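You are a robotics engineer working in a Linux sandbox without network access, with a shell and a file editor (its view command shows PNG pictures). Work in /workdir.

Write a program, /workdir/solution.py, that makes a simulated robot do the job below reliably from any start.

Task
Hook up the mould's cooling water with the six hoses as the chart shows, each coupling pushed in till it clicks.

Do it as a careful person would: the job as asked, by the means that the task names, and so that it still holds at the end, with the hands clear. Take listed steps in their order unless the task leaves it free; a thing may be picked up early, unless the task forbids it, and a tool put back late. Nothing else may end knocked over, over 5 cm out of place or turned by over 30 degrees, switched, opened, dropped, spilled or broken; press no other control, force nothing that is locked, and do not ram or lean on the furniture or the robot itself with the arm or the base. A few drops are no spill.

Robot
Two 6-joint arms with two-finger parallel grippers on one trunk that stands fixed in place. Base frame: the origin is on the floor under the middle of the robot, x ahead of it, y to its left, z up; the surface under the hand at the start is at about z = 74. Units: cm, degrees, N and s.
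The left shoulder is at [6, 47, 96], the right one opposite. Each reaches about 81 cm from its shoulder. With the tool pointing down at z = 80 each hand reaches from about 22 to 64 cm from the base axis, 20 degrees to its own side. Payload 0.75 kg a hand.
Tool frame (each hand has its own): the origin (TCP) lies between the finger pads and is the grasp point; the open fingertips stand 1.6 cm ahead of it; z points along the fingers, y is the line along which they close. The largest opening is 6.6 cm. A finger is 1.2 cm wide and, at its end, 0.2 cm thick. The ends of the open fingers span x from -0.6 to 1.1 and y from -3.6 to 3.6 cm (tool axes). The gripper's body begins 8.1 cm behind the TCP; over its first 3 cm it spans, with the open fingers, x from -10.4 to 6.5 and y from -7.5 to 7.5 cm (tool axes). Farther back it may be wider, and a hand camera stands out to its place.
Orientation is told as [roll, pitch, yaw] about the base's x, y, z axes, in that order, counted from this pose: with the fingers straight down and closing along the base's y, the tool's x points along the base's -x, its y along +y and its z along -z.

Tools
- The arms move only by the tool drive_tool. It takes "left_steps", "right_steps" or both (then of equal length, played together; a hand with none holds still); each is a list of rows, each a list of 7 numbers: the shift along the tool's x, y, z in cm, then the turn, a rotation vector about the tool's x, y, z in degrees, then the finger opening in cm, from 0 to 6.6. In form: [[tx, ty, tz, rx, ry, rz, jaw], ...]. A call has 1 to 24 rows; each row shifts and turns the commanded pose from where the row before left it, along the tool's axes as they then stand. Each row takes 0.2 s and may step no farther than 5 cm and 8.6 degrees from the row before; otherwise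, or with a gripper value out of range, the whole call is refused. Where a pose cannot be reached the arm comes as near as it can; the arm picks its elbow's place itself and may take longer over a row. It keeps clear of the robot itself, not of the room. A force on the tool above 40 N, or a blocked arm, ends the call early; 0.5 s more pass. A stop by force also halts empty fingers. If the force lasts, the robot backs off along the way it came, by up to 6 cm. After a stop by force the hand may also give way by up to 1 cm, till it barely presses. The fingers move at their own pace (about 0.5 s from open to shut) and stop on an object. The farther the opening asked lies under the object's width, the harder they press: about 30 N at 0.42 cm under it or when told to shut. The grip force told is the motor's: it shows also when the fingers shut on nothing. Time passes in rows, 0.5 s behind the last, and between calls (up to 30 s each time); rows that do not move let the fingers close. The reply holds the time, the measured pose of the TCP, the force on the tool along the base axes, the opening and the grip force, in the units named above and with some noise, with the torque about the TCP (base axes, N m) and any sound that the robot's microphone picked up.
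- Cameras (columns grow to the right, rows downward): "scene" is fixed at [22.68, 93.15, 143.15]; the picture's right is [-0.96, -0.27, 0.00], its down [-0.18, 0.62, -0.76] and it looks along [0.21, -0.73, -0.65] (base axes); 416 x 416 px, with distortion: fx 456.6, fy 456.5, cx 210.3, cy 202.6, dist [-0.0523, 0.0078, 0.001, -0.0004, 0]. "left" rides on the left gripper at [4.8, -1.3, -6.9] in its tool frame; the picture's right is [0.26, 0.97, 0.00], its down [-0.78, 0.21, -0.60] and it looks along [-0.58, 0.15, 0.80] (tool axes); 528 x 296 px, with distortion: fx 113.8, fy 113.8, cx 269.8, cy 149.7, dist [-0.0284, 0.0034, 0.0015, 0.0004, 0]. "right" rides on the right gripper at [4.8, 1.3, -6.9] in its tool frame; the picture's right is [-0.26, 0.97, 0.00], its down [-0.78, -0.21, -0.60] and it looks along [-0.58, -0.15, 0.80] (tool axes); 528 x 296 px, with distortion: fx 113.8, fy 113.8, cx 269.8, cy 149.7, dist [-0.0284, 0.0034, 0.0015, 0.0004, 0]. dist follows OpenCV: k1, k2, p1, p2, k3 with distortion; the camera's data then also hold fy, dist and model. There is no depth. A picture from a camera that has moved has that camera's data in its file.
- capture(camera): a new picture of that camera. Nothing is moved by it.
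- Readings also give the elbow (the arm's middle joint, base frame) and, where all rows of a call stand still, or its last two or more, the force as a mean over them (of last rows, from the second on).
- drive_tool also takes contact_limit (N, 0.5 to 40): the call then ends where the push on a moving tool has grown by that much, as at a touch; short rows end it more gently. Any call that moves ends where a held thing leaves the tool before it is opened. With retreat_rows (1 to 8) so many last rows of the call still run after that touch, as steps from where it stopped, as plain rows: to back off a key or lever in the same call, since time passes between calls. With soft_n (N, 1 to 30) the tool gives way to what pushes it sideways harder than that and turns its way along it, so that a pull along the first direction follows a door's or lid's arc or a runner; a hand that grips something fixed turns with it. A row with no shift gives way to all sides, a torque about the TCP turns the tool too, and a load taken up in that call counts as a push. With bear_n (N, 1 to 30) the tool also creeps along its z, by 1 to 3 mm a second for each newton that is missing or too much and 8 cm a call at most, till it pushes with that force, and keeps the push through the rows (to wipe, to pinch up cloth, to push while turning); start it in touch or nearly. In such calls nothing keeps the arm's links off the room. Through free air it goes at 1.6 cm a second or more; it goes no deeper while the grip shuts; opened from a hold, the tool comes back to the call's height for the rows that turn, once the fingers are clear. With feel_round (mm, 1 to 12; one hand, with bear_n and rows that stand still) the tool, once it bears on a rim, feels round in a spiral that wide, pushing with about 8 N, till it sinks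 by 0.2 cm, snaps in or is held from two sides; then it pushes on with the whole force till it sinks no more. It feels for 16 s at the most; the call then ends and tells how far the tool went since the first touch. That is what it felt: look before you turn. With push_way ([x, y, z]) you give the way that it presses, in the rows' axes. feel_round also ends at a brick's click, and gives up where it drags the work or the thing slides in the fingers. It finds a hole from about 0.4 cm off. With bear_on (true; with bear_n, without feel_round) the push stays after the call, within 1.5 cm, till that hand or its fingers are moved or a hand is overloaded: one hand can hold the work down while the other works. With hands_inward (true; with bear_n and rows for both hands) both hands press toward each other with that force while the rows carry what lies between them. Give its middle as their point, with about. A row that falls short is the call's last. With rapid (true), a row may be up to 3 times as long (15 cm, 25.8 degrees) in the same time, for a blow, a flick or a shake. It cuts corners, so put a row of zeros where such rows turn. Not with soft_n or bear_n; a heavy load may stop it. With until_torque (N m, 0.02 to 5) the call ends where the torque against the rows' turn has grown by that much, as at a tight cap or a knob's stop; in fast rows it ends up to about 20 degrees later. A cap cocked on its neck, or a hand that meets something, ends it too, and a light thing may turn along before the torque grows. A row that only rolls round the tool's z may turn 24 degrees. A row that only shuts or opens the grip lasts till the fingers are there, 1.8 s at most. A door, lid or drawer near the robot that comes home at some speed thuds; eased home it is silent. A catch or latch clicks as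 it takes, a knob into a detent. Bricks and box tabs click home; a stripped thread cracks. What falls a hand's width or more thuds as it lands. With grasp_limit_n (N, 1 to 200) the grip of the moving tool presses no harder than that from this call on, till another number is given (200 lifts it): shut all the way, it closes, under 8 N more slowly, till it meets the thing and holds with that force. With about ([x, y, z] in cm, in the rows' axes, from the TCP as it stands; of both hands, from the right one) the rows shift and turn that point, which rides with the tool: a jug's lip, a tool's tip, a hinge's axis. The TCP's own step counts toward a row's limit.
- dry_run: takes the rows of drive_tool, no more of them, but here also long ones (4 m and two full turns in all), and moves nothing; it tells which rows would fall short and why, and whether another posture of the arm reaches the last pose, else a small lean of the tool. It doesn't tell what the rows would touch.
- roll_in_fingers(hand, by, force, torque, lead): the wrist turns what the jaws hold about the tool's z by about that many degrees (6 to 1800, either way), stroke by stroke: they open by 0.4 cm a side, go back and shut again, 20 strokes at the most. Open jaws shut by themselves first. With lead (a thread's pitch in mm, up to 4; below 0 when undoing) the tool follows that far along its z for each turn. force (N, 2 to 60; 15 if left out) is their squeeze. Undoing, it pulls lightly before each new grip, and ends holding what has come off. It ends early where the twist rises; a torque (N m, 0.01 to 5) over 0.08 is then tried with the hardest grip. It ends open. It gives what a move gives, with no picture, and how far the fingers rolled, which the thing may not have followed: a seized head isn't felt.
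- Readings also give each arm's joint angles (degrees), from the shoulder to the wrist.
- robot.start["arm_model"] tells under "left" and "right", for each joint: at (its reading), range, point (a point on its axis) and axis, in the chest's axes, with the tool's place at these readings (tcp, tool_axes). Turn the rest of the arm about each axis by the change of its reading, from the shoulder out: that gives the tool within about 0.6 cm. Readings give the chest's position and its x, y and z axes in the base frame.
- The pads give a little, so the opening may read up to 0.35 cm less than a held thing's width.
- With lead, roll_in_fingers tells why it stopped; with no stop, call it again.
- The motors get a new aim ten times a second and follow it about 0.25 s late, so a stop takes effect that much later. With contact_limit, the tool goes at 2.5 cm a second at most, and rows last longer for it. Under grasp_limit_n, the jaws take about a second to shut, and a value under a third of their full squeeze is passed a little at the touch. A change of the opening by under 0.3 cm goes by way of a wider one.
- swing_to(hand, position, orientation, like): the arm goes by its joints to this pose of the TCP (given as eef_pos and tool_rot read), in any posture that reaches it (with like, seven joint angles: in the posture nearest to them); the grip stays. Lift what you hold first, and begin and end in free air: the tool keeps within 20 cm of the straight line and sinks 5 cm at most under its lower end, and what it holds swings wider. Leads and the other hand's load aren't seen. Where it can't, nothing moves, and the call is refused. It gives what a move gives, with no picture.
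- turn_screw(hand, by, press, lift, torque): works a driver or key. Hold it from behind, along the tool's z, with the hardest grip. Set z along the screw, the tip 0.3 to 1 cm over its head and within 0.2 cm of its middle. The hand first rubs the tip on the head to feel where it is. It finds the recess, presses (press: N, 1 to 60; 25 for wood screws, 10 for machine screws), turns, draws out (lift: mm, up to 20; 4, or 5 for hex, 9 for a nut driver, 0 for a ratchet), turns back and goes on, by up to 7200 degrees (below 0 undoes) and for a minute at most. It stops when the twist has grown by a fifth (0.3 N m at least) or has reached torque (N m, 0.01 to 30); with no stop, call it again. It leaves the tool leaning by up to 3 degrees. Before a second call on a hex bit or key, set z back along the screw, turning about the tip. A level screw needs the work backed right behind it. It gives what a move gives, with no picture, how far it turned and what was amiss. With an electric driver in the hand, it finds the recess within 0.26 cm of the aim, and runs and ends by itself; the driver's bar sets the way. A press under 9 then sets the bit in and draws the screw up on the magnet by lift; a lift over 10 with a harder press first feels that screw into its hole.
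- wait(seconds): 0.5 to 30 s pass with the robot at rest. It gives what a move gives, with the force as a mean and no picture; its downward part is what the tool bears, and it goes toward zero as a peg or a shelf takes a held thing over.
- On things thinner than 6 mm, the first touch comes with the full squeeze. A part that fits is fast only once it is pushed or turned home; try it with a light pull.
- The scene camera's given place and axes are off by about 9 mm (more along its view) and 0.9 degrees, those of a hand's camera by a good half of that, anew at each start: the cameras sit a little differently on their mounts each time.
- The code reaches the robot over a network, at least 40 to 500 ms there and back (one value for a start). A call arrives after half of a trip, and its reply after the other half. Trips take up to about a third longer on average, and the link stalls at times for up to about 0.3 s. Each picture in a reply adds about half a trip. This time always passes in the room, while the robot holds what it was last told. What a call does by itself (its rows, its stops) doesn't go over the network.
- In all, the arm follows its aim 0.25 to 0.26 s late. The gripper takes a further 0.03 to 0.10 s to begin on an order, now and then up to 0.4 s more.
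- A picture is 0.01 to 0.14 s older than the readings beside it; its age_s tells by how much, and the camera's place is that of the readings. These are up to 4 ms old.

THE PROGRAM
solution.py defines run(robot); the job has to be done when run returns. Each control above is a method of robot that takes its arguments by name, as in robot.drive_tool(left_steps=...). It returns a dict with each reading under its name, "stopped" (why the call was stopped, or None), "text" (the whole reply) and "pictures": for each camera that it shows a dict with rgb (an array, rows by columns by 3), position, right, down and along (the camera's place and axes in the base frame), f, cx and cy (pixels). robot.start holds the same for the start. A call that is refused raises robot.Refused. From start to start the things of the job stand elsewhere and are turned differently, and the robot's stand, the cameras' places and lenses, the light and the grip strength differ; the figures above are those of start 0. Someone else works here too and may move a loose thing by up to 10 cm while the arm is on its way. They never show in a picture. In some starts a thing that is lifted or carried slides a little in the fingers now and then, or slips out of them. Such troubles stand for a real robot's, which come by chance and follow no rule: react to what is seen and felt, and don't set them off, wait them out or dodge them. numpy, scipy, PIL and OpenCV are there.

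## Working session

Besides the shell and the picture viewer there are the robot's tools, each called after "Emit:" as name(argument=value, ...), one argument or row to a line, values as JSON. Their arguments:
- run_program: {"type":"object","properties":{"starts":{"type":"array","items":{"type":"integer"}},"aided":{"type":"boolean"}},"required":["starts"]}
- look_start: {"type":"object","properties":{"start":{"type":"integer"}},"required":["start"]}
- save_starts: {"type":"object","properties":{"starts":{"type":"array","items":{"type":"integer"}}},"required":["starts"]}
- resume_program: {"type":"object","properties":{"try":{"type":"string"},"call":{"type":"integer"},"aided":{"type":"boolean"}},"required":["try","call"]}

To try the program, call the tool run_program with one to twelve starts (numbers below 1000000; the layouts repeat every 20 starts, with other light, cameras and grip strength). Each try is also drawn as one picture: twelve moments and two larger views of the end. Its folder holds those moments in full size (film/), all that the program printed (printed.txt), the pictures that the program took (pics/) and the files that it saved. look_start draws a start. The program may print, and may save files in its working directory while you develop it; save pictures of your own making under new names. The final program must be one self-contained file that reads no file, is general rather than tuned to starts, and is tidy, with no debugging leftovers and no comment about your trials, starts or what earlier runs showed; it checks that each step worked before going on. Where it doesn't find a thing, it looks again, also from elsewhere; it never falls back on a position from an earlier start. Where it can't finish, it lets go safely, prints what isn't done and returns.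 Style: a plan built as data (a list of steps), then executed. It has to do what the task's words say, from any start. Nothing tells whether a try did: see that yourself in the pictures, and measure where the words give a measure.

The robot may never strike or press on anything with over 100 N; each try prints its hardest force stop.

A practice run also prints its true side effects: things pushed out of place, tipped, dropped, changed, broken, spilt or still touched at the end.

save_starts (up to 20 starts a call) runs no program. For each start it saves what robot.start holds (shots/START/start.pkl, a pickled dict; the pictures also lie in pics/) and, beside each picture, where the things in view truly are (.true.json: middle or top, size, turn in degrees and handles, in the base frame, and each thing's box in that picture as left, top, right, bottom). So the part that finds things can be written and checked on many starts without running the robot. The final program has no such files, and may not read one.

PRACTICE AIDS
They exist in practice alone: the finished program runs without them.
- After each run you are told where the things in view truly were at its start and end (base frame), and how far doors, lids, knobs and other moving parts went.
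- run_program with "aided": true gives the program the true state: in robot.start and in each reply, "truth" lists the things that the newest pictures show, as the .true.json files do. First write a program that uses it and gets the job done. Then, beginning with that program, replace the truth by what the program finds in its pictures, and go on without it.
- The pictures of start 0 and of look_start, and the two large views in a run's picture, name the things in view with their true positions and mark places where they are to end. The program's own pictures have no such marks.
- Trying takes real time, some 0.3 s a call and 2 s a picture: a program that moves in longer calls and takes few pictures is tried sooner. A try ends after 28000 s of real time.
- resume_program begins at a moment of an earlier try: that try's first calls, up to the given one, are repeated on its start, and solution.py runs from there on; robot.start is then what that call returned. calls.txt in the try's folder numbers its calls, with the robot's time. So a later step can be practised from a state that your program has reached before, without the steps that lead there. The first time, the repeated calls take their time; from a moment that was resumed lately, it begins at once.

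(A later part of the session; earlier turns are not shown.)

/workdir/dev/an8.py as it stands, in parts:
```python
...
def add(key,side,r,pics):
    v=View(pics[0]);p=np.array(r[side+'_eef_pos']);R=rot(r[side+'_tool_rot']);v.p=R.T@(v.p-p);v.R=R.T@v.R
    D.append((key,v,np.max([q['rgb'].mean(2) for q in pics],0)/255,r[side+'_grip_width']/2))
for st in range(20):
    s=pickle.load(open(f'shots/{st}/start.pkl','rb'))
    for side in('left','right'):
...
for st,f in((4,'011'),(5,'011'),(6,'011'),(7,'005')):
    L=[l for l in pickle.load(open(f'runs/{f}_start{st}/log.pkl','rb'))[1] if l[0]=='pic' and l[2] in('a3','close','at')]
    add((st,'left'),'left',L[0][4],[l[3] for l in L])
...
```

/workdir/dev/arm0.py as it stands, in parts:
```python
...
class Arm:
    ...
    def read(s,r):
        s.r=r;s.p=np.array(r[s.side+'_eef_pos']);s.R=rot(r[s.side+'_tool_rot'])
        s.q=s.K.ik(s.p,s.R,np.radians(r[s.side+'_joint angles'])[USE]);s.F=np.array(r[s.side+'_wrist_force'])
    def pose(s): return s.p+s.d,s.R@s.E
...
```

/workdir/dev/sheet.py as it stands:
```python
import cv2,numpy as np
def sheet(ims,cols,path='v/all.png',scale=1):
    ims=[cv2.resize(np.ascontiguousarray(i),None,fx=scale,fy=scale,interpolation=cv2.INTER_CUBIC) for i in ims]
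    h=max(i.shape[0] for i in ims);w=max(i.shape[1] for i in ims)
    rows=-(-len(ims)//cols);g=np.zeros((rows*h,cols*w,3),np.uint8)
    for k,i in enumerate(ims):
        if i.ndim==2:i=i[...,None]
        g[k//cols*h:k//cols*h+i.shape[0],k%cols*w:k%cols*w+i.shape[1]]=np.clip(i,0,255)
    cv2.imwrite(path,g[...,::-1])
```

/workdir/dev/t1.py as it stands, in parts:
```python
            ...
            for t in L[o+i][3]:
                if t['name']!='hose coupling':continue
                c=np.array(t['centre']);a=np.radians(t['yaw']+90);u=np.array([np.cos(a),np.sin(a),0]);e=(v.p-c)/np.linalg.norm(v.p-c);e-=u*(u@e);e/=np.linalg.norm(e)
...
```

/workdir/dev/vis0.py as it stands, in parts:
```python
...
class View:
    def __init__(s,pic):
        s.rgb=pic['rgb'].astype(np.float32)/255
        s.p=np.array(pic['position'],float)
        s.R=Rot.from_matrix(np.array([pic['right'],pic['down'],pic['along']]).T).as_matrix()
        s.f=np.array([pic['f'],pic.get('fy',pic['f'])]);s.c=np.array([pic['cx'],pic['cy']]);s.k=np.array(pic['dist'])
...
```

```bash
mkdir -p /workdir/src && cd /workdir && cat > src/a_base.py <<'E'
"""Hooks up the mould's cooling water: six hoses, twelve couplings, each pushed in till it clicks.

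The hand cameras find the ports and the couplings. Each coupling is gripped by its sleeve,
measured in the fingers right in front of its port, led along the port's axis and pushed home.
Lengths are in cm and forces in N.
"""
import itertools
from dataclasses import dataclass

import cv2
import numpy as np
from scipy.optimize import least_squares
from scipy.spatial.transform import Rotation
from scipy.special import ndtr

# The ports from left to right, as the chart has them.
PORTS = ['cavity outer LOOP', 'cavity inner LOOP', 'IN 1', 'OUT 1',
         'RETURN 1', 'SUPPLY 1', 'SUPPLY 2', 'RETURN 2',
         'OUT 2', 'IN 2', 'core inner LOOP', 'core outer LOOP']

# Cavity half, manifold and core half: ring colours and the ports' distances from the first one.
BLOCKS = [(('black', 'black', 'blue', 'red'), np.array([0, 8.2, 12.8, 17.0])),
          (('red', 'blue', 'blue', 'red'), np.array([0, 4.2, 8.4, 12.6])),
          (('red', 'blue', 'black', 'black'), np.array([0, 4.2, 8.8, 17.0]))]
PORT_RADII = np.array([0.45, 0.83, 1.2])
TABLE_Z = 74.0
PORT_Z = TABLE_Z + 4.2
LYING_Z = TABLE_Z + 0.87

# A coupling along its axis, counted from its middle: from, to, radius, what it is made of.
PARTS = [(-3.9, -3.0, 0.45, 'colour'), (-3.0, -1.8, 0.58, 'steel'), (-1.8, 0.8, 0.85, 'colour'),
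         (0.8, 1.6, 0.9, 'brass'), (1.6, 3.0, 0.4, 'brass')]
TIP = 3.0
SEATED = 1.4
HOSE_LENGTH = {'blue': 39.0, 'red': 30.0, 'black': 26.0}

UP = np.array([0.0, 0.0, 1.0])
FINGERS_DOWN = np.diag([-1.0, 1.0, -1.0])


# ---------------------------------------------------------------- geometry

def norm(v):
    return np.linalg.norm(v, axis=-1)


def unit(v):
    return v / (norm(v)[..., None] + 1e-12)


def turn(rotvec):
    return cv2.Rodrigues(np.array(rotvec, float))[0]


def turn_of(R):
    return Rotation.from_matrix(R).as_rotvec()


def euler(order, degrees):
    return Rotation.from_euler(order, degrees, degrees=True).as_matrix()


def heading(yaw, rise=0.0):
    """Unit vectors for angles in radians."""
    yaw, rise = np.broadcast_arrays(yaw, rise)
    return np.stack([np.cos(yaw) * np.cos(rise), np.sin(yaw) * np.cos(rise), np.sin(rise)], -1)


def frame_along(axis):
    """Axes with x along the given one and y level."""
    side = unit(np.cross(UP, axis))
    return np.stack([axis, side, np.cross(axis, side)], -1)


def grid(*values):
    return np.array(list(itertools.product(*values)), float)


E
cat > src/b_view.py <<'E'
# ---------------------------------------------------------------- pictures

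# Weights of red, green and blue that tell a colour from grey.
TINT = {'brass': (0, 1.8, -1.8), 'red': (1.3, -1.8, 0.5), 'blue': (-1.2, 0, 1.2),
        'black': (-0.45, -0.45, -0.45)}

# Sections of a finger in the tool's axes: z, least x, greatest x, thickness.
FINGER = [(1.6, -0.6, 0.6, 0.2), (-1.0, -1.1, 1.3, 1.4), (-3.5, -1.6, 2.0, 2.8),
          (-5.5, -2.0, 2.6, 3.6)]


class View:
    """A hand camera's picture, balanced on the table's colour, with the camera's pose."""

    def __init__(self, picture, p, R):
        self.p, self.R = p, R
        self.focal = np.array([picture['f'], picture.get('fy', picture['f'])])
        self.middle = np.array([picture['cx'], picture['cy']])
        self.lens = np.array(picture.get('dist', np.zeros(5)))
        rgb = picture['rgb'].astype(np.float32)
        near = rgb[:len(rgb) * 2 // 5:2, ::2].reshape(-1, 3)
        white = np.median(near[near[:, 1] >= np.median(near[:, 1])], axis=0)
        self.rgb = rgb / np.maximum(white, 1)
        self.free = np.ones(rgb.shape[:2], np.float32)
        value = self.rgb.max(2)
        self.share = {name: np.clip(self.rgb @ np.float32(tint) * 1.6 / (value + 0.1) - 0.2, 0, 1)
                      for name, tint in TINT.items()}
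        self.share['black'] = np.clip((0.68 - value) / 0.28, 0, 1) * np.clip(
            1 - self.share['red'] - self.share['blue'] - self.share['brass'], 0, 1)

    def _bend(self, flat):
        k1, k2, p1, p2, k3 = self.lens
        x, y = flat[..., 0], flat[..., 1]
        r = np.minimum(x * x + y * y, 12)
        gain = 1 + r * (k1 + r * (k2 + r * k3))
        return np.stack([x * gain + 2 * p1 * x * y + p2 * (r + 2 * x * x),
                         y * gain + p1 * (r + 2 * y * y) + 2 * p2 * x * y], -1)

    def pixel(self, points):
        local = (points - self.p) @ self.R
        flat = np.clip(local[..., :2] / np.maximum(local[..., 2:], 0.01), -9, 9)
        return self._bend(flat) * self.focal + self.middle

    def ray(self, pixels):
        bent = flat = (pixels - self.middle) / self.focal
        for _ in range(6):
            flat = flat + bent - self._bend(flat)
        return unit(np.concatenate([flat, np.ones_like(flat[..., :1])], -1) @ self.R.T)

    def on_level(self, rays, z):
        """Where rays from the camera meet the height z."""
        return self.p + rays * ((z - self.p[2]) / np.minimum(rays[..., 2], -0.01))[..., None]

    def sample(self, image, points):
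        where = self.pixel(points).astype(np.float32).reshape(len(points), -1, 2)
        values = cv2.remap(image, where, None, cv2.INTER_LINEAR)
        return values.reshape(points.shape[:-1] + image.shape[2:])

    def hide(self, points):
        """Mark what lies behind the hull of these points as not seen."""
        hull = cv2.convexHull(np.round(self.pixel(points)).astype(np.int32))
        cv2.fillConvexPoly(self.free, hull, 0)
        cv2.polylines(self.free, [hull], True, 0, 3)


def finger_corners(width, sign):
    return np.array([(x, sign * (width / 2 + y), z) for z, back, front, thick in FINGER
                     for x in (back, front) for y in (0, thick)])


def edge_offsets(view, points, normals, tints, reach):
    """For outline points: how many pixels away their edge is, its clearness, and cm per pixel."""
    size = 0.01 / (norm(view.pixel(points + 0.01 * normals) - view.pixel(points)) + 1e-6)
    steps = np.arange(-2 * reach - 2, 2 * reach + 2.1, 0.25)
    line = points[:, None] + normals[:, None] * (size[:, None] * steps)[..., None]
    profile = np.einsum('ijk,ik->ij', view.sample(view.rgb, line), tints)
    free = view.sample(view.free, line)
    fall = np.maximum(profile[:, :-8] - profile[:, 8:], 0) * free[:, :-8] * free[:, 8:]
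    steps = steps[4:-4]
    offset = steps[(fall * np.exp(-0.25 * (steps / reach) ** 2)).argmax(1)]
    for _ in range(3):
        near = fall * np.exp(-((steps - offset[:, None]) / 2) ** 4)
        offset = (near ** 2 @ steps) / ((near ** 2).sum(1) + 1e-9)
    return offset, np.clip((near.max(1) - 0.06) / 0.2, 0, 1), size


def fit_outline(views, outline, p, R, spread, reaches=(3, 2.5, 2, 1.5, 1, 1, 1)):
    """Shift and turn a body till its outline lies on the edges in the views.

    outline(eye) gives points, outward normals and tints in the body's axes. spread is how far
    the pose may be off, along these axes and in degrees about them. The result is the pose and
    the share of the outline that was found.
    """
    spread = np.r_[spread[:3], np.radians(spread[3:])]
    total, found = np.zeros(6), 0.0
    for reach in reaches:
        rows = []
        for view in views:
            points, normals, tints = outline((view.p - p) @ R)
            if len(points):
                offset, clear, size = edge_offsets(view, p + points @ R.T, normals @ R.T, tints,
                                                   reach)
                slope = np.c_[normals, np.cross(points, normals)] / size[:, None]
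                rows.append(np.c_[slope, offset, clear])
        if not rows:
            return p, R, 0.0
        rows = np.vstack(rows)
        slope, offset, clear = rows[:, :6], rows[:, 6], rows[:, 7]
        step = np.zeros(6)
        for scale in (1.0, 0.6, 0.5):
            weight = clear / (1 + ((offset - slope @ step) / (scale * reach)) ** 2) / 0.7 ** 2
            step = np.linalg.solve(slope.T * weight @ slope + np.diag(spread ** -2),
                                   slope.T @ (weight * offset) - total / spread ** 2)
        p, R, total = p + R @ step[:3], R @ turn(step[3:]), total + step
        found = np.mean((clear > 0.2) & (abs(offset - slope @ step) < 0.8))
    return p, R, found


E
cat > src/d_coupling.py <<'E'
# ---------------------------------------------------------------- couplings and hoses

@dataclass(eq=False)
class Coupling:
    colour: str
    centre: np.ndarray
    axis: np.ndarray
    found: float = 1.0


# Spots on and beside a coupling (along it, aside, toward the eye) and how much each counts.
BRASS_SPOTS = np.array([(1.2, 0, 0.9, 0.1), (1.2, 0.5, 0.7, 0.08), (1.2, -0.5, 0.7, 0.08),
                        (2.5, 0, 0.35, 0.1), (2.7, 1.1, 0, -0.05), (2.7, -1.1, 0, -0.05),
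                        (4.2, 0, 0, -0.05), (0.1, 0, 0.85, -0.1)])
COLOUR_SPOTS = np.array(
    [(s, y, z, 0.055) for s in (-1.4, -0.5, 0.3) for y, z in ((-0.5, 0.7), (0, 0.85), (0.5, 0.7))]
    + [(-3.6, 0, 0.45, 0.08), (-4.3, 0, 0.45, 0.065), (-2.3, 0, 0.58, -0.13),
       (-2.6, 0, 0.58, -0.13)]
    + [(s, y * sign, 0, -0.035) for s, y in ((-0.3, 1.3), (-1.3, 1.3), (-3, 1), (-4, 0.95))
       for sign in (-1, 1)])


def likeness(view, colour, centres, axes, masked=True):
    """How much the picture looks like a coupling at each of these poses, up to 1."""
    side = unit(np.cross(view.p - centres, axes))
    frames = np.stack([axes, side, np.cross(axes, side)], 1)
    score = 0
    for name, spots in (('brass', BRASS_SPOTS), (colour, COLOUR_SPOTS)):
        image = view.share[name] * view.free if masked else view.share[name]
        score = score + view.sample(image, centres[:, None] + spots[:, :3] @ frames) @ spots[:, 3]
    return score


def part_hit(eye, points):
    """The part of a coupling that the ray from the eye through each point meets first, or -1."""
    start, end, radius = np.array([part[:3] for part in PARTS]).T
    start[0] -= 3
    ray = points - eye + 1e-9
    a, b = (ray[:, 1:] ** 2).sum(1)[:, None], (ray[:, 1:] @ eye[1:])[:, None]
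    root = np.sqrt(np.maximum(b * b - a * (eye[1:] @ eye[1:] - radius ** 2), 0))
    ends = np.stack([(start - eye[0]) / ray[:, :1], (end - eye[0]) / ray[:, :1]])
    enter = np.maximum((-b - root) / a, ends.min(0))
    hit = enter < np.minimum((-b + root) / a, ends.max(0))
    return np.where(hit.any(1), np.where(hit, enter, np.inf).argmin(1), -1)


def coupling_outline(colour, eye):
    """The borders of a coupling's coloured and brass parts as they show from the eye."""
    toward = np.arctan2(eye[2], eye[1])
    rows = []
    for start, end, radius, _ in PARTS:
        rim = np.arccos(min(radius / norm(eye[1:]), 1))
        rows += [(s, radius, toward + a, 1) for s in np.arange(start + 0.15, end - 0.1, 0.25)
                 for a in (-rim, rim)]
        rows += [(s, radius, toward + a, 0) for s in (start, end)
                 for a in np.linspace(0, 2 * np.pi, int(radius * 40), endpoint=False)]
    s, radius, angle, straight = np.array(rows).T
    points = np.c_[s, radius * np.cos(angle), radius * np.sin(angle)]
    tangents = np.c_[straight, (straight - 1) * np.sin(angle), (1 - straight) * np.cos(angle)]
    normals = unit(np.cross(tangents, points - eye))
    tints = np.array([TINT.get(colour if part[3] == 'colour' else part[3], (0, 0, 0))
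                      for part in PARTS] + [(0, 0, 0)])
    change = [tints[part_hit(eye, points - gap * normals)]
              - tints[part_hit(eye, points + gap * normals)] for gap in (0.004, 0.15)]
    keep = change[0].any(1) & (change[0] == change[1]).all(1)
    return points[keep], normals[keep], change[0][keep]


def fit_coupling(views, coupling, spread=(1, 1, 1, 0.1, 15, 15), R=None):
    R = frame_along(coupling.axis) if R is None else R
    p, R, found = fit_outline(views, lambda eye: coupling_outline(coupling.colour, eye),
                              coupling.centre, R, spread)
    return Coupling(coupling.colour, p, R[:, 0], found)


def find_couplings(view, colours, around, within):
    """The couplings of these colours near a place, found from their brass collars."""
    rows, columns = np.nonzero(view.share['brass'] * view.free > 0.5)
    seeds = view.on_level(view.ray(np.c_[columns, rows]), LYING_Z + 0.8)
    seeds = np.unique(np.round(seeds[norm(seeds[:, :2] - around[:2]) < within] / 0.4), axis=0) * 0.4
    if not len(seeds):
        return []
    rays = unit(seeds[::len(seeds) // 450 + 1] - view.p)

    def poses(rays, height, yaw, rise):
        axes = heading(yaw, rise)
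        facing = unit(np.cross(axes, np.cross(axes, rays)))
        return view.on_level(rays, LYING_Z + 0.8 + height) - 1.2 * axes - 0.9 * facing, axes

    coarse = grid(range(len(rays)), (0, 4.5), np.radians(np.arange(0, 360, 12)))
    seed = coarse[:, 0].astype(int)
    centres, axes = poses(rays[seed], coarse[:, 1], coarse[:, 2], 0)
    fine = grid((0, 1.5, 3.3, 5.5, 8), np.radians(np.arange(-18, 19, 6)),
                np.radians((-35, -15, 0, 15, 35, 55)))
    guesses = []
    for colour in colours:
        score = likeness(view, colour, centres, axes)
        while score.max() > 0.45:
            best = score.argmax()
            ray = rays[seed[best]]
            score[norm(rays[seed] - ray) * norm(centres[best] - view.p) < 1.2] = 0
            tries = poses(ray, fine[:, 0], coarse[best, 2] + fine[:, 1], fine[:, 2])
            fit = likeness(view, colour, *tries) - 0.008 * fine[:, 0] - 0.08 * abs(fine[:, 2])
            guesses.append((fit.max(), colour, tries[0][fit.argmax()], tries[1][fit.argmax()]))
    couplings = []
    for score, colour, centre, axis in sorted(guesses, key=lambda guess: -guess[0]):
        new = fit_coupling([view], Coupling(colour, centre, axis))
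        new.like = max(score, likeness(view, colour, new.centre[None], new.axis[None])[0])
        if new.found + new.like > 1.1 and not any(in_line(view, new, old) for old in couplings):
            couplings.append(new)
    return couplings


def in_line(view, one, other, within=1.1):
    """Whether the collars of two couplings show at the same place in the view."""
    first, second = (c.centre + 1.2 * c.axis - view.p for c in (one, other))
    return norm(np.cross(first, unit(second))) < within


E
cat > dev/lib.py <<'E'
import glob,pickle,sys,time
sys.path.insert(0,'/workdir/dev')
for f in sorted(glob.glob('/workdir/src/[a-y]_*.py')): exec(compile(open(f).read(),f,'exec'))
from sheet import sheet
np.set_printoptions(precision=2,suppress=True,linewidth=200)
def rawview(pic,r=None,side=None):
    v=View(pic,np.array(pic['position'],float),Rotation.from_matrix(np.array([pic['right'],pic['down'],pic['along']]).T).as_matrix())
    if r:
        v.tp=np.array(r[side+'_eef_pos']);v.tR=euler('xyz',r[side+'_tool_rot'])@FINGERS_DOWN;v.w=r[side+'_grip_width']
    return v
def mask(v):
    for s in(-1,1): v.hide(v.tp+finger_corners(v.w,s)@v.tR.T)
def draw(v,cs=(),k=2,box=None,pts=(),text=''):
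    im=np.clip(v.rgb*165,0,255);im[v.free==0,1]+=30
    im=np.clip(cv2.resize(im[::-1,::-1],None,fx=k,fy=k,interpolation=cv2.INTER_CUBIC),0,255).astype(np.uint8)
    px=lambda P:np.round((np.array([527.5,295.5])-v.pixel(P))*k-.5).astype(int)
    for c in cs:
        R=frame_along(c.axis);P=coupling_outline(c.colour,(v.p-c.centre)@R)[0]@R.T+c.centre
        for u in px(P): cv2.circle(im,tuple(map(int,u)),0 if k<3 else 1,(0,255,0),-1)
        cv2.putText(im,f'{c.colour[2]}{c.found:.2f}',tuple(map(int,px(c.centre+4*c.axis))),0,.4,(0,255,255))
    for P in pts:
        for u in px(np.array(P)): cv2.circle(im,tuple(map(int,u)),1,(255,0,255),-1)
    if box: im=im[int(box[0]*k):int(box[1]*k),int(box[2]*k):int(box[3]*k)].copy()
    cv2.putText(im,text,(3,14),0,.5,(0,255,0))
    return im
def truths(T):
    return [(np.array(t['centre']),heading(np.radians(t['yaw']+90),np.radians(t.get('tilt',90)-90))) for t in T if t['name']=='hose coupling']
E
cat > dev/t2.py <<'E'
from lib import *
ims=[]
for st in (1,5,14,16,18,19):
    s,L=pickle.load(open(f'runs/004_start{st}/log.pkl','rb'))
    for i in(1,7):
        side,r,pic,T=L[i];v=rawview(pic,r,side);mask(v);t=time.time()
        cs=find_couplings(v,('red','blue','black'),v.tp+[8,0,0],32)
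        print(st,i,round(time.time()-t,2),[(c.colour[2],round(float(c.like),2),round(float(c.found),2),round(float(c.centre[2]),1)) for c in cs])
        ims.append(draw(v,cs,2,(110,296,90,440),text=f'{st} {i}'))
sheet(ims,3)
E
python3 dev/t2.py
```

```text
1 1 0.9 [('d', 0.87, 0.86, 74.3), ('d', 0.83, 0.88, 75.0), ('d', 0.87, 0.87, 75.2), ('u', 0.81, 0.79, 74.7), ('u', 0.76, 0.88, 74.5), ('u', 0.76, 0.78, 75.5), ('u', 0.72, 0.81, 74.4)]
1 7 0.71 [('d', 0.83, 0.86, 74.4), ('a', 0.82, 0.9, 78.7), ('d', 0.77, 0.77, 74.1), ('u', 0.78, 0.84, 72.0), ('u', 0.8, 0.5, 75.4), ('u', 0.68, 0.57, 74.5), ('u', 0.69, 0.53, 74.4)]
5 1 0.49 [('d', 0.87, 0.95, 75.1), ('u', 0.82, 0.95, 75.0), ('u', 0.86, 0.93, 75.2), ('d', 0.86, 0.96, 75.3), ('a', 0.81, 0.9, 75.4), ('a', 0.8, 0.88, 75.7), ('u', 0.77, 0.82, 75.5), ('u', 0.72, 0.73, 75.5)]
5 7 0.63 [('d', 0.91, 0.94, 75.5), ('d', 0.88, 0.96, 74.9), ('u', 0.81, 0.87, 75.6), ('u', 0.81, 0.92, 75.5), ('a', 0.73, 0.8, 75.9), ('a', 0.76, 0.82, 75.5)]
14 1 0.28 [('d', 0.76, 0.82, 75.1), ('u', 0.62, 0.6, 75.8), ('u', 0.59, 0.59, 77.3)]
14 7 0.32 [('d', 0.82, 0.92, 75.1), ('d', 0.82, 0.93, 75.2), ('a', 0.77, 0.76, 75.5), ('u', 0.7, 0.74, 75.0), ('a', 0.72, 0.77, 75.7)]
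16 1 0.58 [('d', 0.86, 0.87, 74.3), ('u', 0.81, 0.96, 74.0), ('d', 0.86, 0.86, 74.1), ('u', 0.71, 0.59, 74.3), ('u', 0.72, 0.63, 74.3), ('u', 0.63, 0.47, 78.3)]
16 7 0.65 [('d', 0.83, 0.88, 74.5), ('d', 0.82, 0.82, 74.7), ('a', 0.82, 0.87, 75.2), ('a', 0.84, 0.86, 74.7), ('u', 0.68, 0.69, 75.1), ('u', 0.63, 0.68, 74.4)]
18 1 0.52 [('d', 0.75, 0.81, 74.7), ('d', 0.78, 0.72, 77.9), ('d', 0.75, 0.8, 74.5), ('u', 0.73, 0.76, 76.0), ('u', 0.74, 0.76, 76.2), ('u', 0.69, 0.78, 76.4), ('u', 0.69, 0.71, 77.3)]
18 7 0.24 [('a', 0.85, 0.95, 74.6), ('a', 0.84, 0.95, 74.6), ('u', 0.81, 0.91, 74.7), ('d', 0.78, 0.86, 74.2), ('d', 0.79, 0.83, 74.9), ('u', 0.79, 0.88, 75.0)]
19 1 0.28 [('d', 0.91, 0.81, 72.5), ('d', 0.85, 0.88, 73.6), ('d', 0.83, 0.87, 74.2), ('u', 0.76, 0.81, 74.0), ('u', 0.73, 0.74, 73.0), ('u', 0.7, 0.77, 74.1), ('a', 0.64, 0.49, 76.0)]
19 7 0.4 [('d', 0.92, 0.96, 75.0), ('d', 0.91, 0.94, 74.7), ('u', 0.8, 0.77, 75.8), ('a', 0.77, 0.81, 75.5), ('a', 0.78, 0.82, 75.7), ('u', 0.77, 0.71, 74.8), ('d', 0.92, 0.85, 75.2), ('u', 0.62, 0.64, 75.4)]
```

View /workdir/v/all.png

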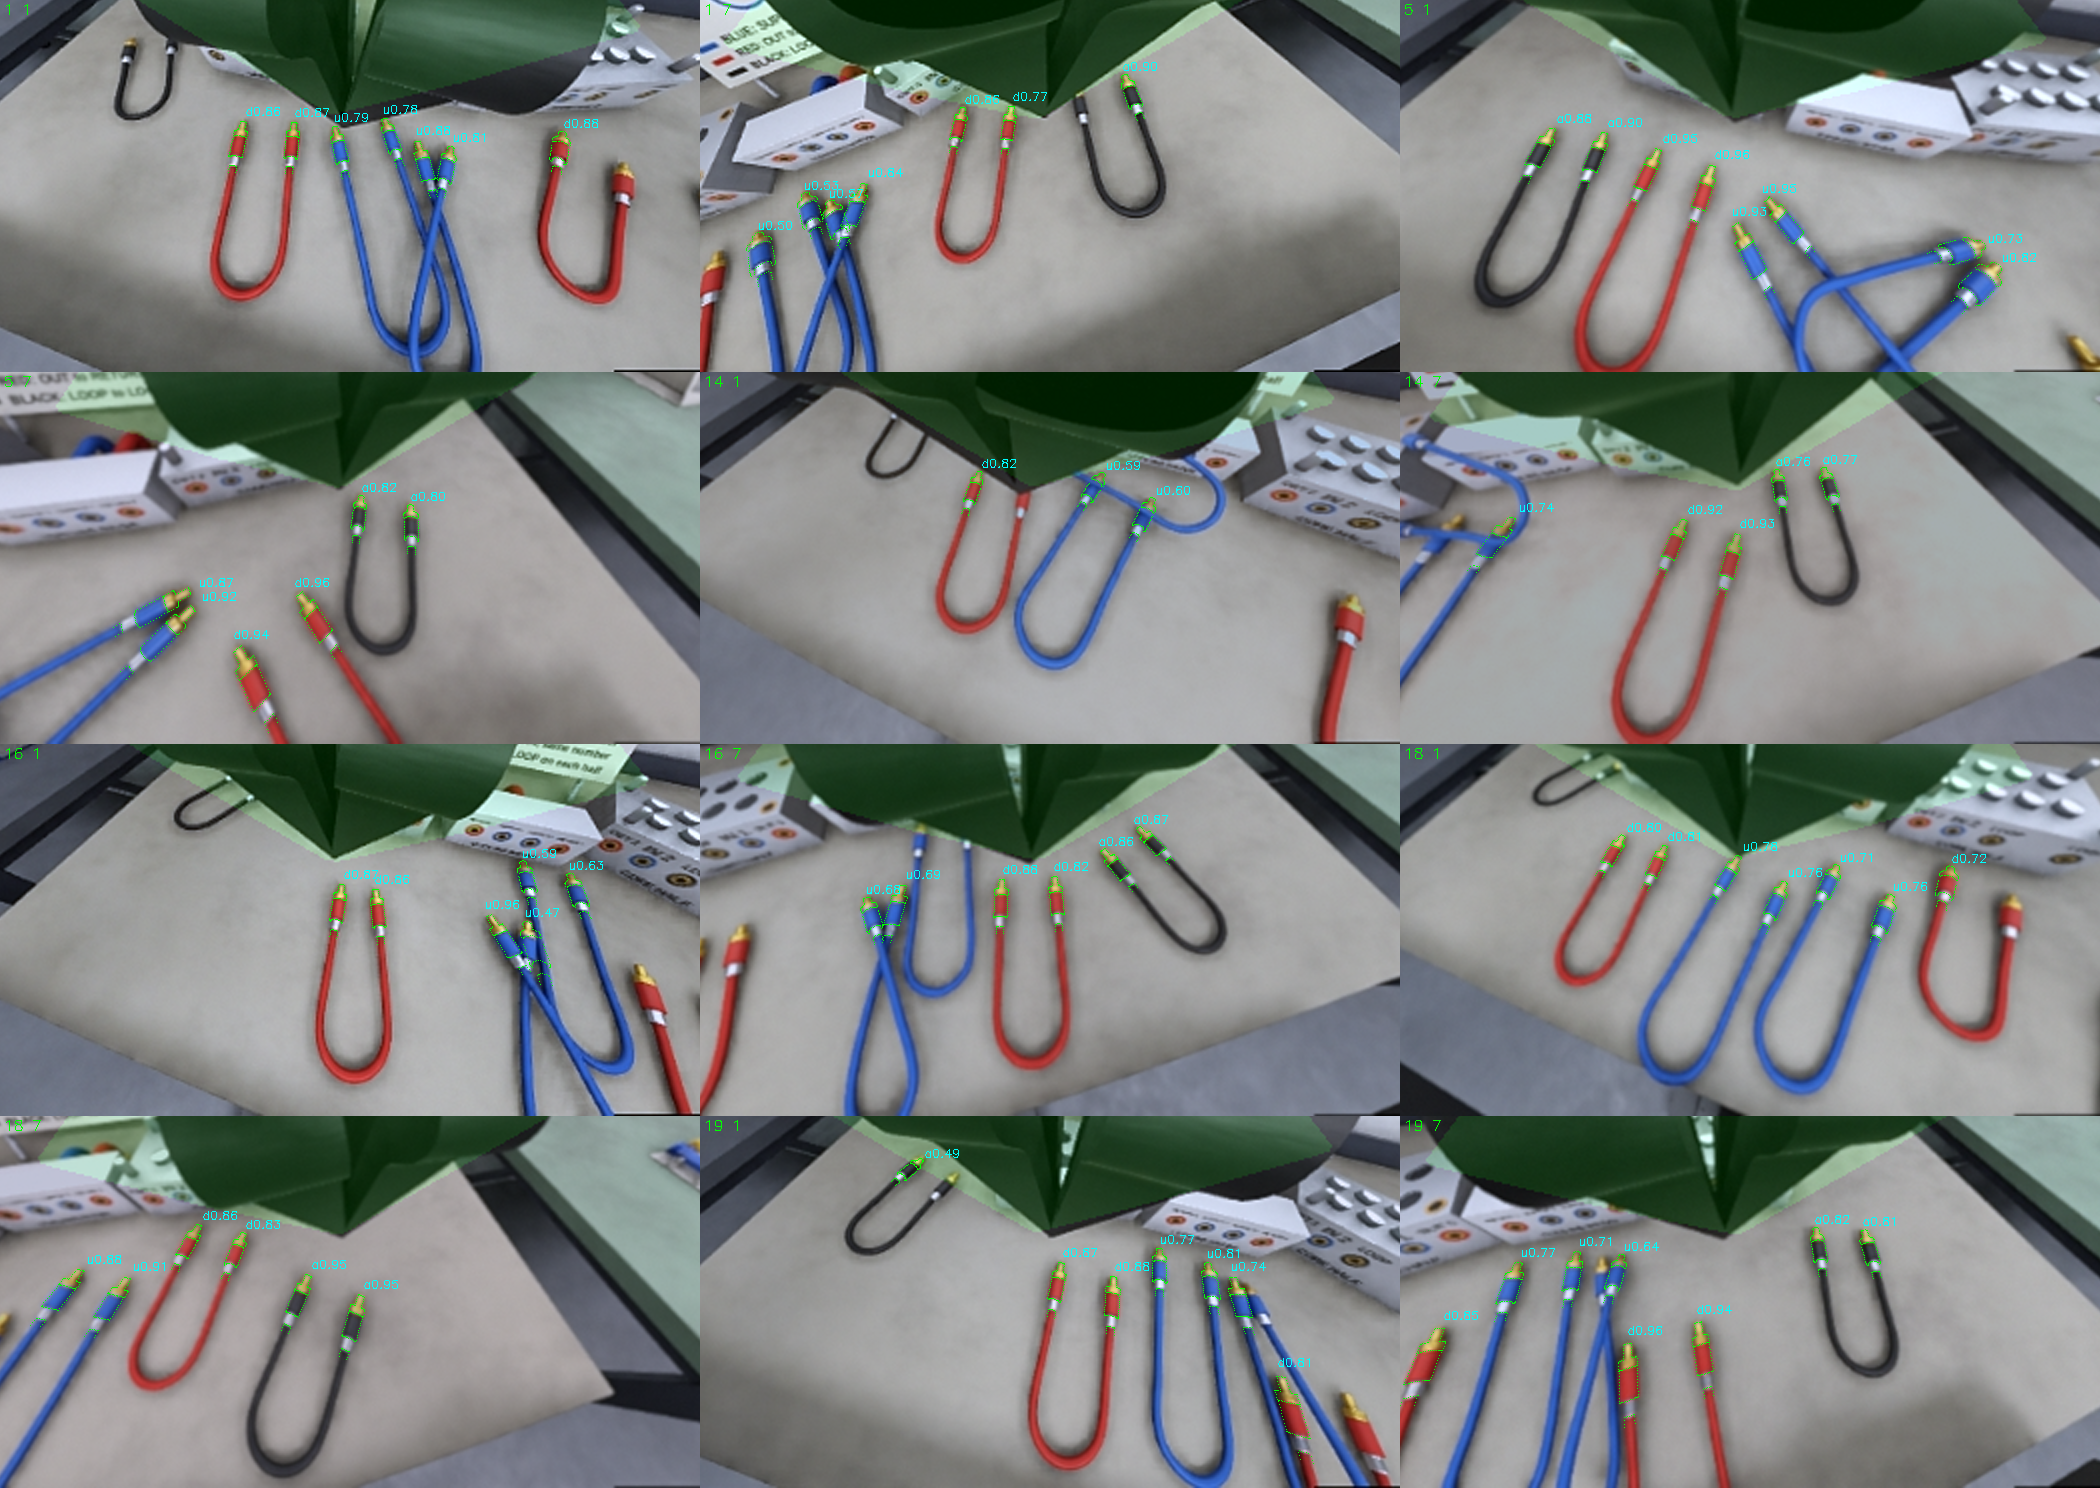

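```bash
cd /workdir && cat > dev/t3.py <<'E'
from lib import *
D=[]
def add(key,side,r,pics):
    vs=[rawview(p,r,side) for p in pics];v=vs[0];v.p=v.tR.T@(v.p-v.tp);v.R=v.tR.T@v.R
    v.rgb=np.max([q.rgb for q in vs],0);D.append((key,v,len(pics)))
for st in range(20):
    s=pickle.load(open(f'shots/{st}/start.pkl','rb'))
    for side in('left','right'):
        f=f'runs/004_start{st}/log.pkl'
        add((st,side),side,s,[s['pictures'][side]]+([l[2] for l in pickle.load(open(f,'rb'))[1] if l[0]==side and l[1][side+'_grip_width']>6] if glob.glob(f) else []))
def outline(m,w,eye):
    P=[];N=[]
    for sg in(-1,1):
        for a,b,o in(((m[0],w,1.2),(m[1],w,-2.0),(0,-1,0)),((m[2],w+m[3],1.2),(m[4],w+m[5],-.8),(1,1,0))):
            p=np.linspace(a,b,12)*[1,sg,1];n=unit(np.cross(p[-1]-p[0],p-eye));P.append(p);N.append(n*np.sign(n@(np.array(o)*[1,sg,1]))[:,None])
    return np.vstack(P),np.vstack(N),np.tile(TINT['black'],(48,1))
def ev(m,full=False):
    X=[]
    for key,v,n in D:
        p,R,f=fit_outline([v],lambda e:outline(m,v.w/2,e),np.zeros(3),np.eye(3),(.5,.5,.5,.3,.3,.3),(8,6,4,3,2,1.5,1))
        P,N,T=outline(m,v.w/2,(v.p-p)@R);off=edge_offsets(v,p+P@R.T,N@R.T,T,1.5)[0].reshape(4,2,6).mean(2)
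        if key[1]=='right': off=off[[2,3,0,1]];p=p*[1,-1,1]
        X.append(np.r_[p,off.ravel(),np.degrees(turn_of(R)),f,n])
    X=np.array(X)
    if full: return X
    g=X[X[:,14]>np.percentile(X[:,14],15)-1e-6]
    return np.r_[g[:,:3].mean(0)/.05,np.median(X[:,3:11],0)/.1,(m-m0)/.15]
m0=np.array([-.66,-1.25,.72,.38,1.25,1.2]);m=m0.copy()
for it in range(3):
    r=ev(m);J=np.array([(ev(m+.06*e)-r)/.06 for e in np.eye(6)]).T;m=m-np.linalg.lstsq(J,r,rcond=None)[0];print(m,r)
X=ev(m,True);print(X.mean(0),X.std(0),X[:,14],X[:,2],sep='\n')
ims=[]
for i in list(np.argsort(X[:,14])[:3])+[10,11,29]:
    key,v,n=D[i];p,R,f=fit_outline([v],lambda e:outline(m,v.w/2,e),np.zeros(3),np.eye(3),(.5,.5,.5,.3,.3,.3),(8,6,4,3,2,1.5,1))
    v.tp,v.tR=p,R;mask(v);ims.append(draw(v,k=1.3,pts=[p+outline(m,v.w/2,v.p)[0]@R.T],box=(0,220,0,528),text=str(key)))
sheet(ims,2)
E
python3 dev/t3.py
```

```text
[-0.58 -1.14  0.65  0.25  1.18  0.78] [  7.97  -3.16 -16.71   3.68  -4.14   4.74  -5.07  -2.53   1.64   4.32  -3.55   0.     0.     0.     0.     0.     0.  ]
[-0.5  -1.11  0.76 -0.22  1.14  0.72] [ 8.03 -4.19 -7.09  3.13 -2.61  0.77 -0.23 -3.15  1.96  0.94 -1.15  0.53  0.76 -0.45 -0.9  -0.44 -2.79]
[-0.41 -0.97  0.74  0.09  1.18  0.84] [ 8.41 -4.19 -3.97  4.24 -2.86  0.97  0.35 -1.81  0.97 -1.12 -0.47  1.04  0.92  0.27 -4.01 -0.72 -3.19]
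[ 0.31 -0.18 -0.17  0.33 -0.27  0.05 -0.03 -0.23  0.19  0.05  0.01 -0.    0.02  0.03  0.95  2.6 ]
[0.35 0.34 0.6  0.22 0.19 0.11 0.21 0.19 0.11 0.24 0.2  0.19 0.04 0.18 0.08 1.96]
[0.9  0.94 1.   0.96 0.96 1.   0.88 0.83 0.96 0.9  1.   1.   0.96 0.9  1.   1.   0.96 0.96 0.54 0.98 1.   0.98 1.   0.98 0.96 1.   0.96 0.96 0.98 1.   0.85 1.   1.   1.   0.98 0.9  1.   1.   1.
 1.  ]
[-0.28 -0.09  0.23 -0.76 -0.44  0.52 -0.36 -0.12  0.31  0.19 -0.6  -0.01 -0.14  0.43 -0.2   0.03 -0.9   0.13 -2.55 -0.09 -0.04  0.44 -0.62 -0.65  0.28 -0.36 -0.11  0.23 -0.5  -1.02  0.74 -0.63  0.36
 -0.06  1.16 -0.91 -0.28  0.22 -0.2  -0.28]
```

View /workdir/v/all.png

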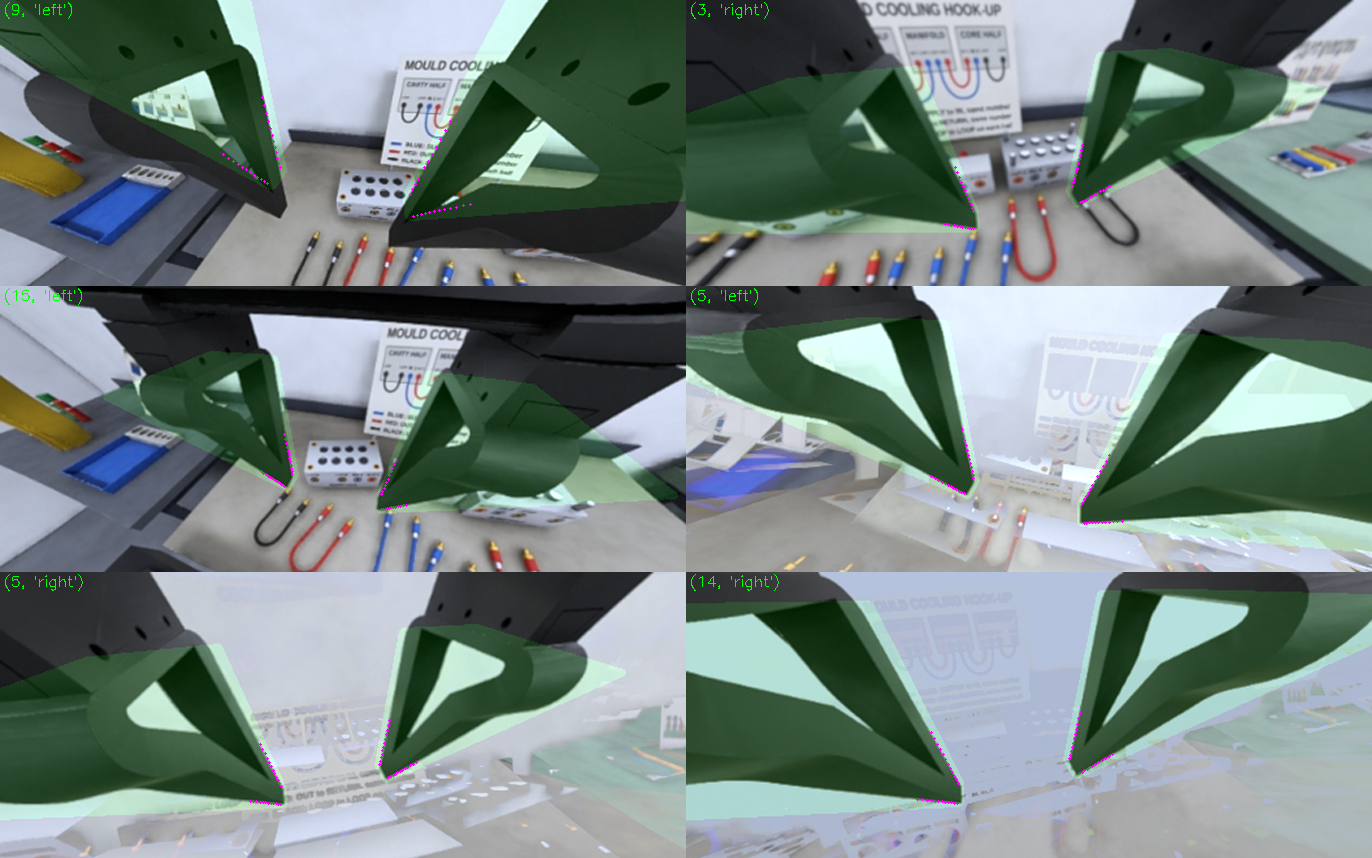

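```bash
cd /workdir && cat > dev/t3.py <<'E'
from lib import *
from scipy.sparse import lil_matrix
D=[]
def add(key,side,r,pics):
    vs=[rawview(p,r,side) for p in pics];v=vs[0];v.p=v.tR.T@(v.p-v.tp);v.R=v.tR.T@v.R
    v.rgb=np.max([q.rgb for q in vs],0);D.append((key,v,len(pics)))
for st in range(20):
    s=pickle.load(open(f'shots/{st}/start.pkl','rb'))
    for side in('left','right'):
        f=f'runs/004_start{st}/log.pkl'
        add((st,side),side,s,[s['pictures'][side]]+([l[2] for l in pickle.load(open(f,'rb'))[1] if l[0]==side and l[1][side+'_grip_width']>6] if glob.glob(f) else []))
print('cam places',np.array([d[1].p for d in D[::2]]).T,np.array([d[1].focal[0] for d in D[::2]]),np.degrees([np.arccos(d[1].R[2,2]) for d in D[::2]]),sep='\n')
for st,f in((4,'011'),(5,'011'),(6,'011'),(7,'005')):
    L=[l for l in pickle.load(open(f'runs/{f}_start{st}/log.pkl','rb'))[1] if l[0]=='pic' and l[2] in('a3','close','at')]
    add((st,'left'),'left',L[0][4],[l[3] for l in L])
def segs(m,w):
    return [(np.array(a)*[1,sg,1],np.array(b)*[1,sg,1],np.array(o)*[1,sg,1]) for sg in(-1,1) for a,b,o in(((m[0],w+m[6],1.2),(m[1],w+m[7],-2.0),(0,-1,0)),((m[2],w+m[3],1.2),(m[4],w+m[5],-.8),(1,1,0)))]
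def outline(m,w,eye):
    P=[];N=[]
    for a,b,o in segs(m,w):
        p=np.linspace(a,b,12);n=unit(np.cross(b-a,p-eye));P.append(p);N.append(n*np.sign(n@o)[:,None])
    return np.vstack(P),np.vstack(N),np.tile(TINT['black'],(48,1))
m=m0=np.array([-.72,-1.3,.88,.56,1.35,1.2,.29,.29])
keys=sorted({d[0] for d in D});E=[];x=np.r_[m,np.zeros(6*len(keys))]
for key,v,n in D:
    P,N,T=outline(m,v.w/2,v.p);G=grid(*[np.arange(-1.2,1.3,.2)]*3);dark=np.clip((.7-v.rgb.max(2))/.25,0,1)
    sc=sum((v.sample(dark,G[:,None]+P-.15*N)-v.sample(dark,G[:,None]+P+g*N)).mean(1) for g in(.15,.5,.9))
    p,R,f=fit_outline([v],lambda e:outline(m,v.w/2,e),G[sc.argmax()],np.eye(3),(1,1,1,1,1,1),(4,3,2,1.5,1))
    P,N,T=outline(m,v.w/2,(v.p-p)@R);W=p+P@R.T;off,cl,size=edge_offsets(v,W,N@R.T,T,1.5)
    E.append((unit(W+(off*size)[:,None]*(N@R.T)-v.p),cl*(abs(off)<2)));i=keys.index(key);x[8+6*i:11+6*i]=p
def one(x,d,e):
    i=keys.index(d[0]);t=x[8+6*i:14+6*i];R=turn(np.radians(t[3:]));o=d[1].p-t[:3]
    n=np.repeat([unit(np.cross(a-o,b-o)) for a,b,_ in segs(x,d[1].w/2)],12,0)
    return ((e[0]@R)*n).sum(1)*130*e[1]/.4
f=lambda x:np.r_[np.hstack([one(x,d,e) for d,e in zip(D,E)]),x[8:]/np.tile([.35,.35,.4,.3,.3,.3],len(keys))]
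S=lil_matrix((len(f(x)),len(x)));S[:,:8]=1
for j,d in enumerate(D): i=keys.index(d[0]);S[48*j:48*j+48,8+6*i:14+6*i]=1
for i in range(6*len(keys)):S[48*len(D)+i,8+i]=1
from scipy.optimize._numdiff import approx_derivative
for it in range(8):
    r=f(x);J=approx_derivative(f,x,'2-point',sparsity=S).toarray();w=np.ones(len(r));w[:48*len(D)]=1/np.sqrt(1+(r[:48*len(D)]/(2 if it>2 else 8))**2)
    x=x-np.linalg.lstsq(J*w[:,None],r*w,rcond=None)[0]
print(x[:8],np.sqrt(np.diag(np.linalg.inv(J.T@J))[:8]),np.median(abs(r))*.4)
X=x[8:].reshape(-1,6);print(X[::2].mean(0),X[1::2].mean(0),X.std(0),abs(X).max(0),sep='\n')
E
python3 dev/t3.py
```

```text
cam places
[[ 4.72  4.88  4.73  4.77  4.87  4.67  4.85  4.84  4.76  4.89  4.76  4.71  4.74  4.73  4.84  4.86  4.75  4.85  4.8   4.84]
 [-1.33 -1.23 -1.34 -1.33 -1.27 -1.25 -1.29 -1.2  -1.32 -1.3  -1.33 -1.25 -1.22 -1.31 -1.27 -1.27 -1.21 -1.22 -1.35 -1.28]
 [-6.93 -6.92 -6.93 -6.95 -6.93 -6.91 -6.92 -6.94 -6.94 -6.91 -6.93 -6.94 -6.93 -6.93 -6.91 -6.92 -6.93 -6.94 -6.92 -6.93]]
[113.8 113.8 113.8 113.8 113.8 113.8 113.8 113.8 113.8 113.8 113.8 113.8 113.8 113.8 113.8 113.8 113.8 113.8 113.8 113.8]
[36.62 36.6  36.67 36.79 36.71 36.63 36.65 36.67 36.68 36.59 36.6  36.63 36.53 36.68 36.67 36.59 36.65 36.69 36.64 36.63]
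[-0.15 -1.33  0.89  0.53  1.3   1.36  0.04  0.37] [0.07 0.06 0.06 0.05 0.06 0.05 0.02 0.01] 0.0911996865294503
[ 0.02 -0.18  0.06  0.02 -0.01  0.04]
[-0.02  0.07 -0.06 -0.01  0.01  0.09]
[0.4  0.37 0.5  0.16 0.11 0.32]
[0.91 0.98 1.38 0.35 0.3  1.2 ]
```

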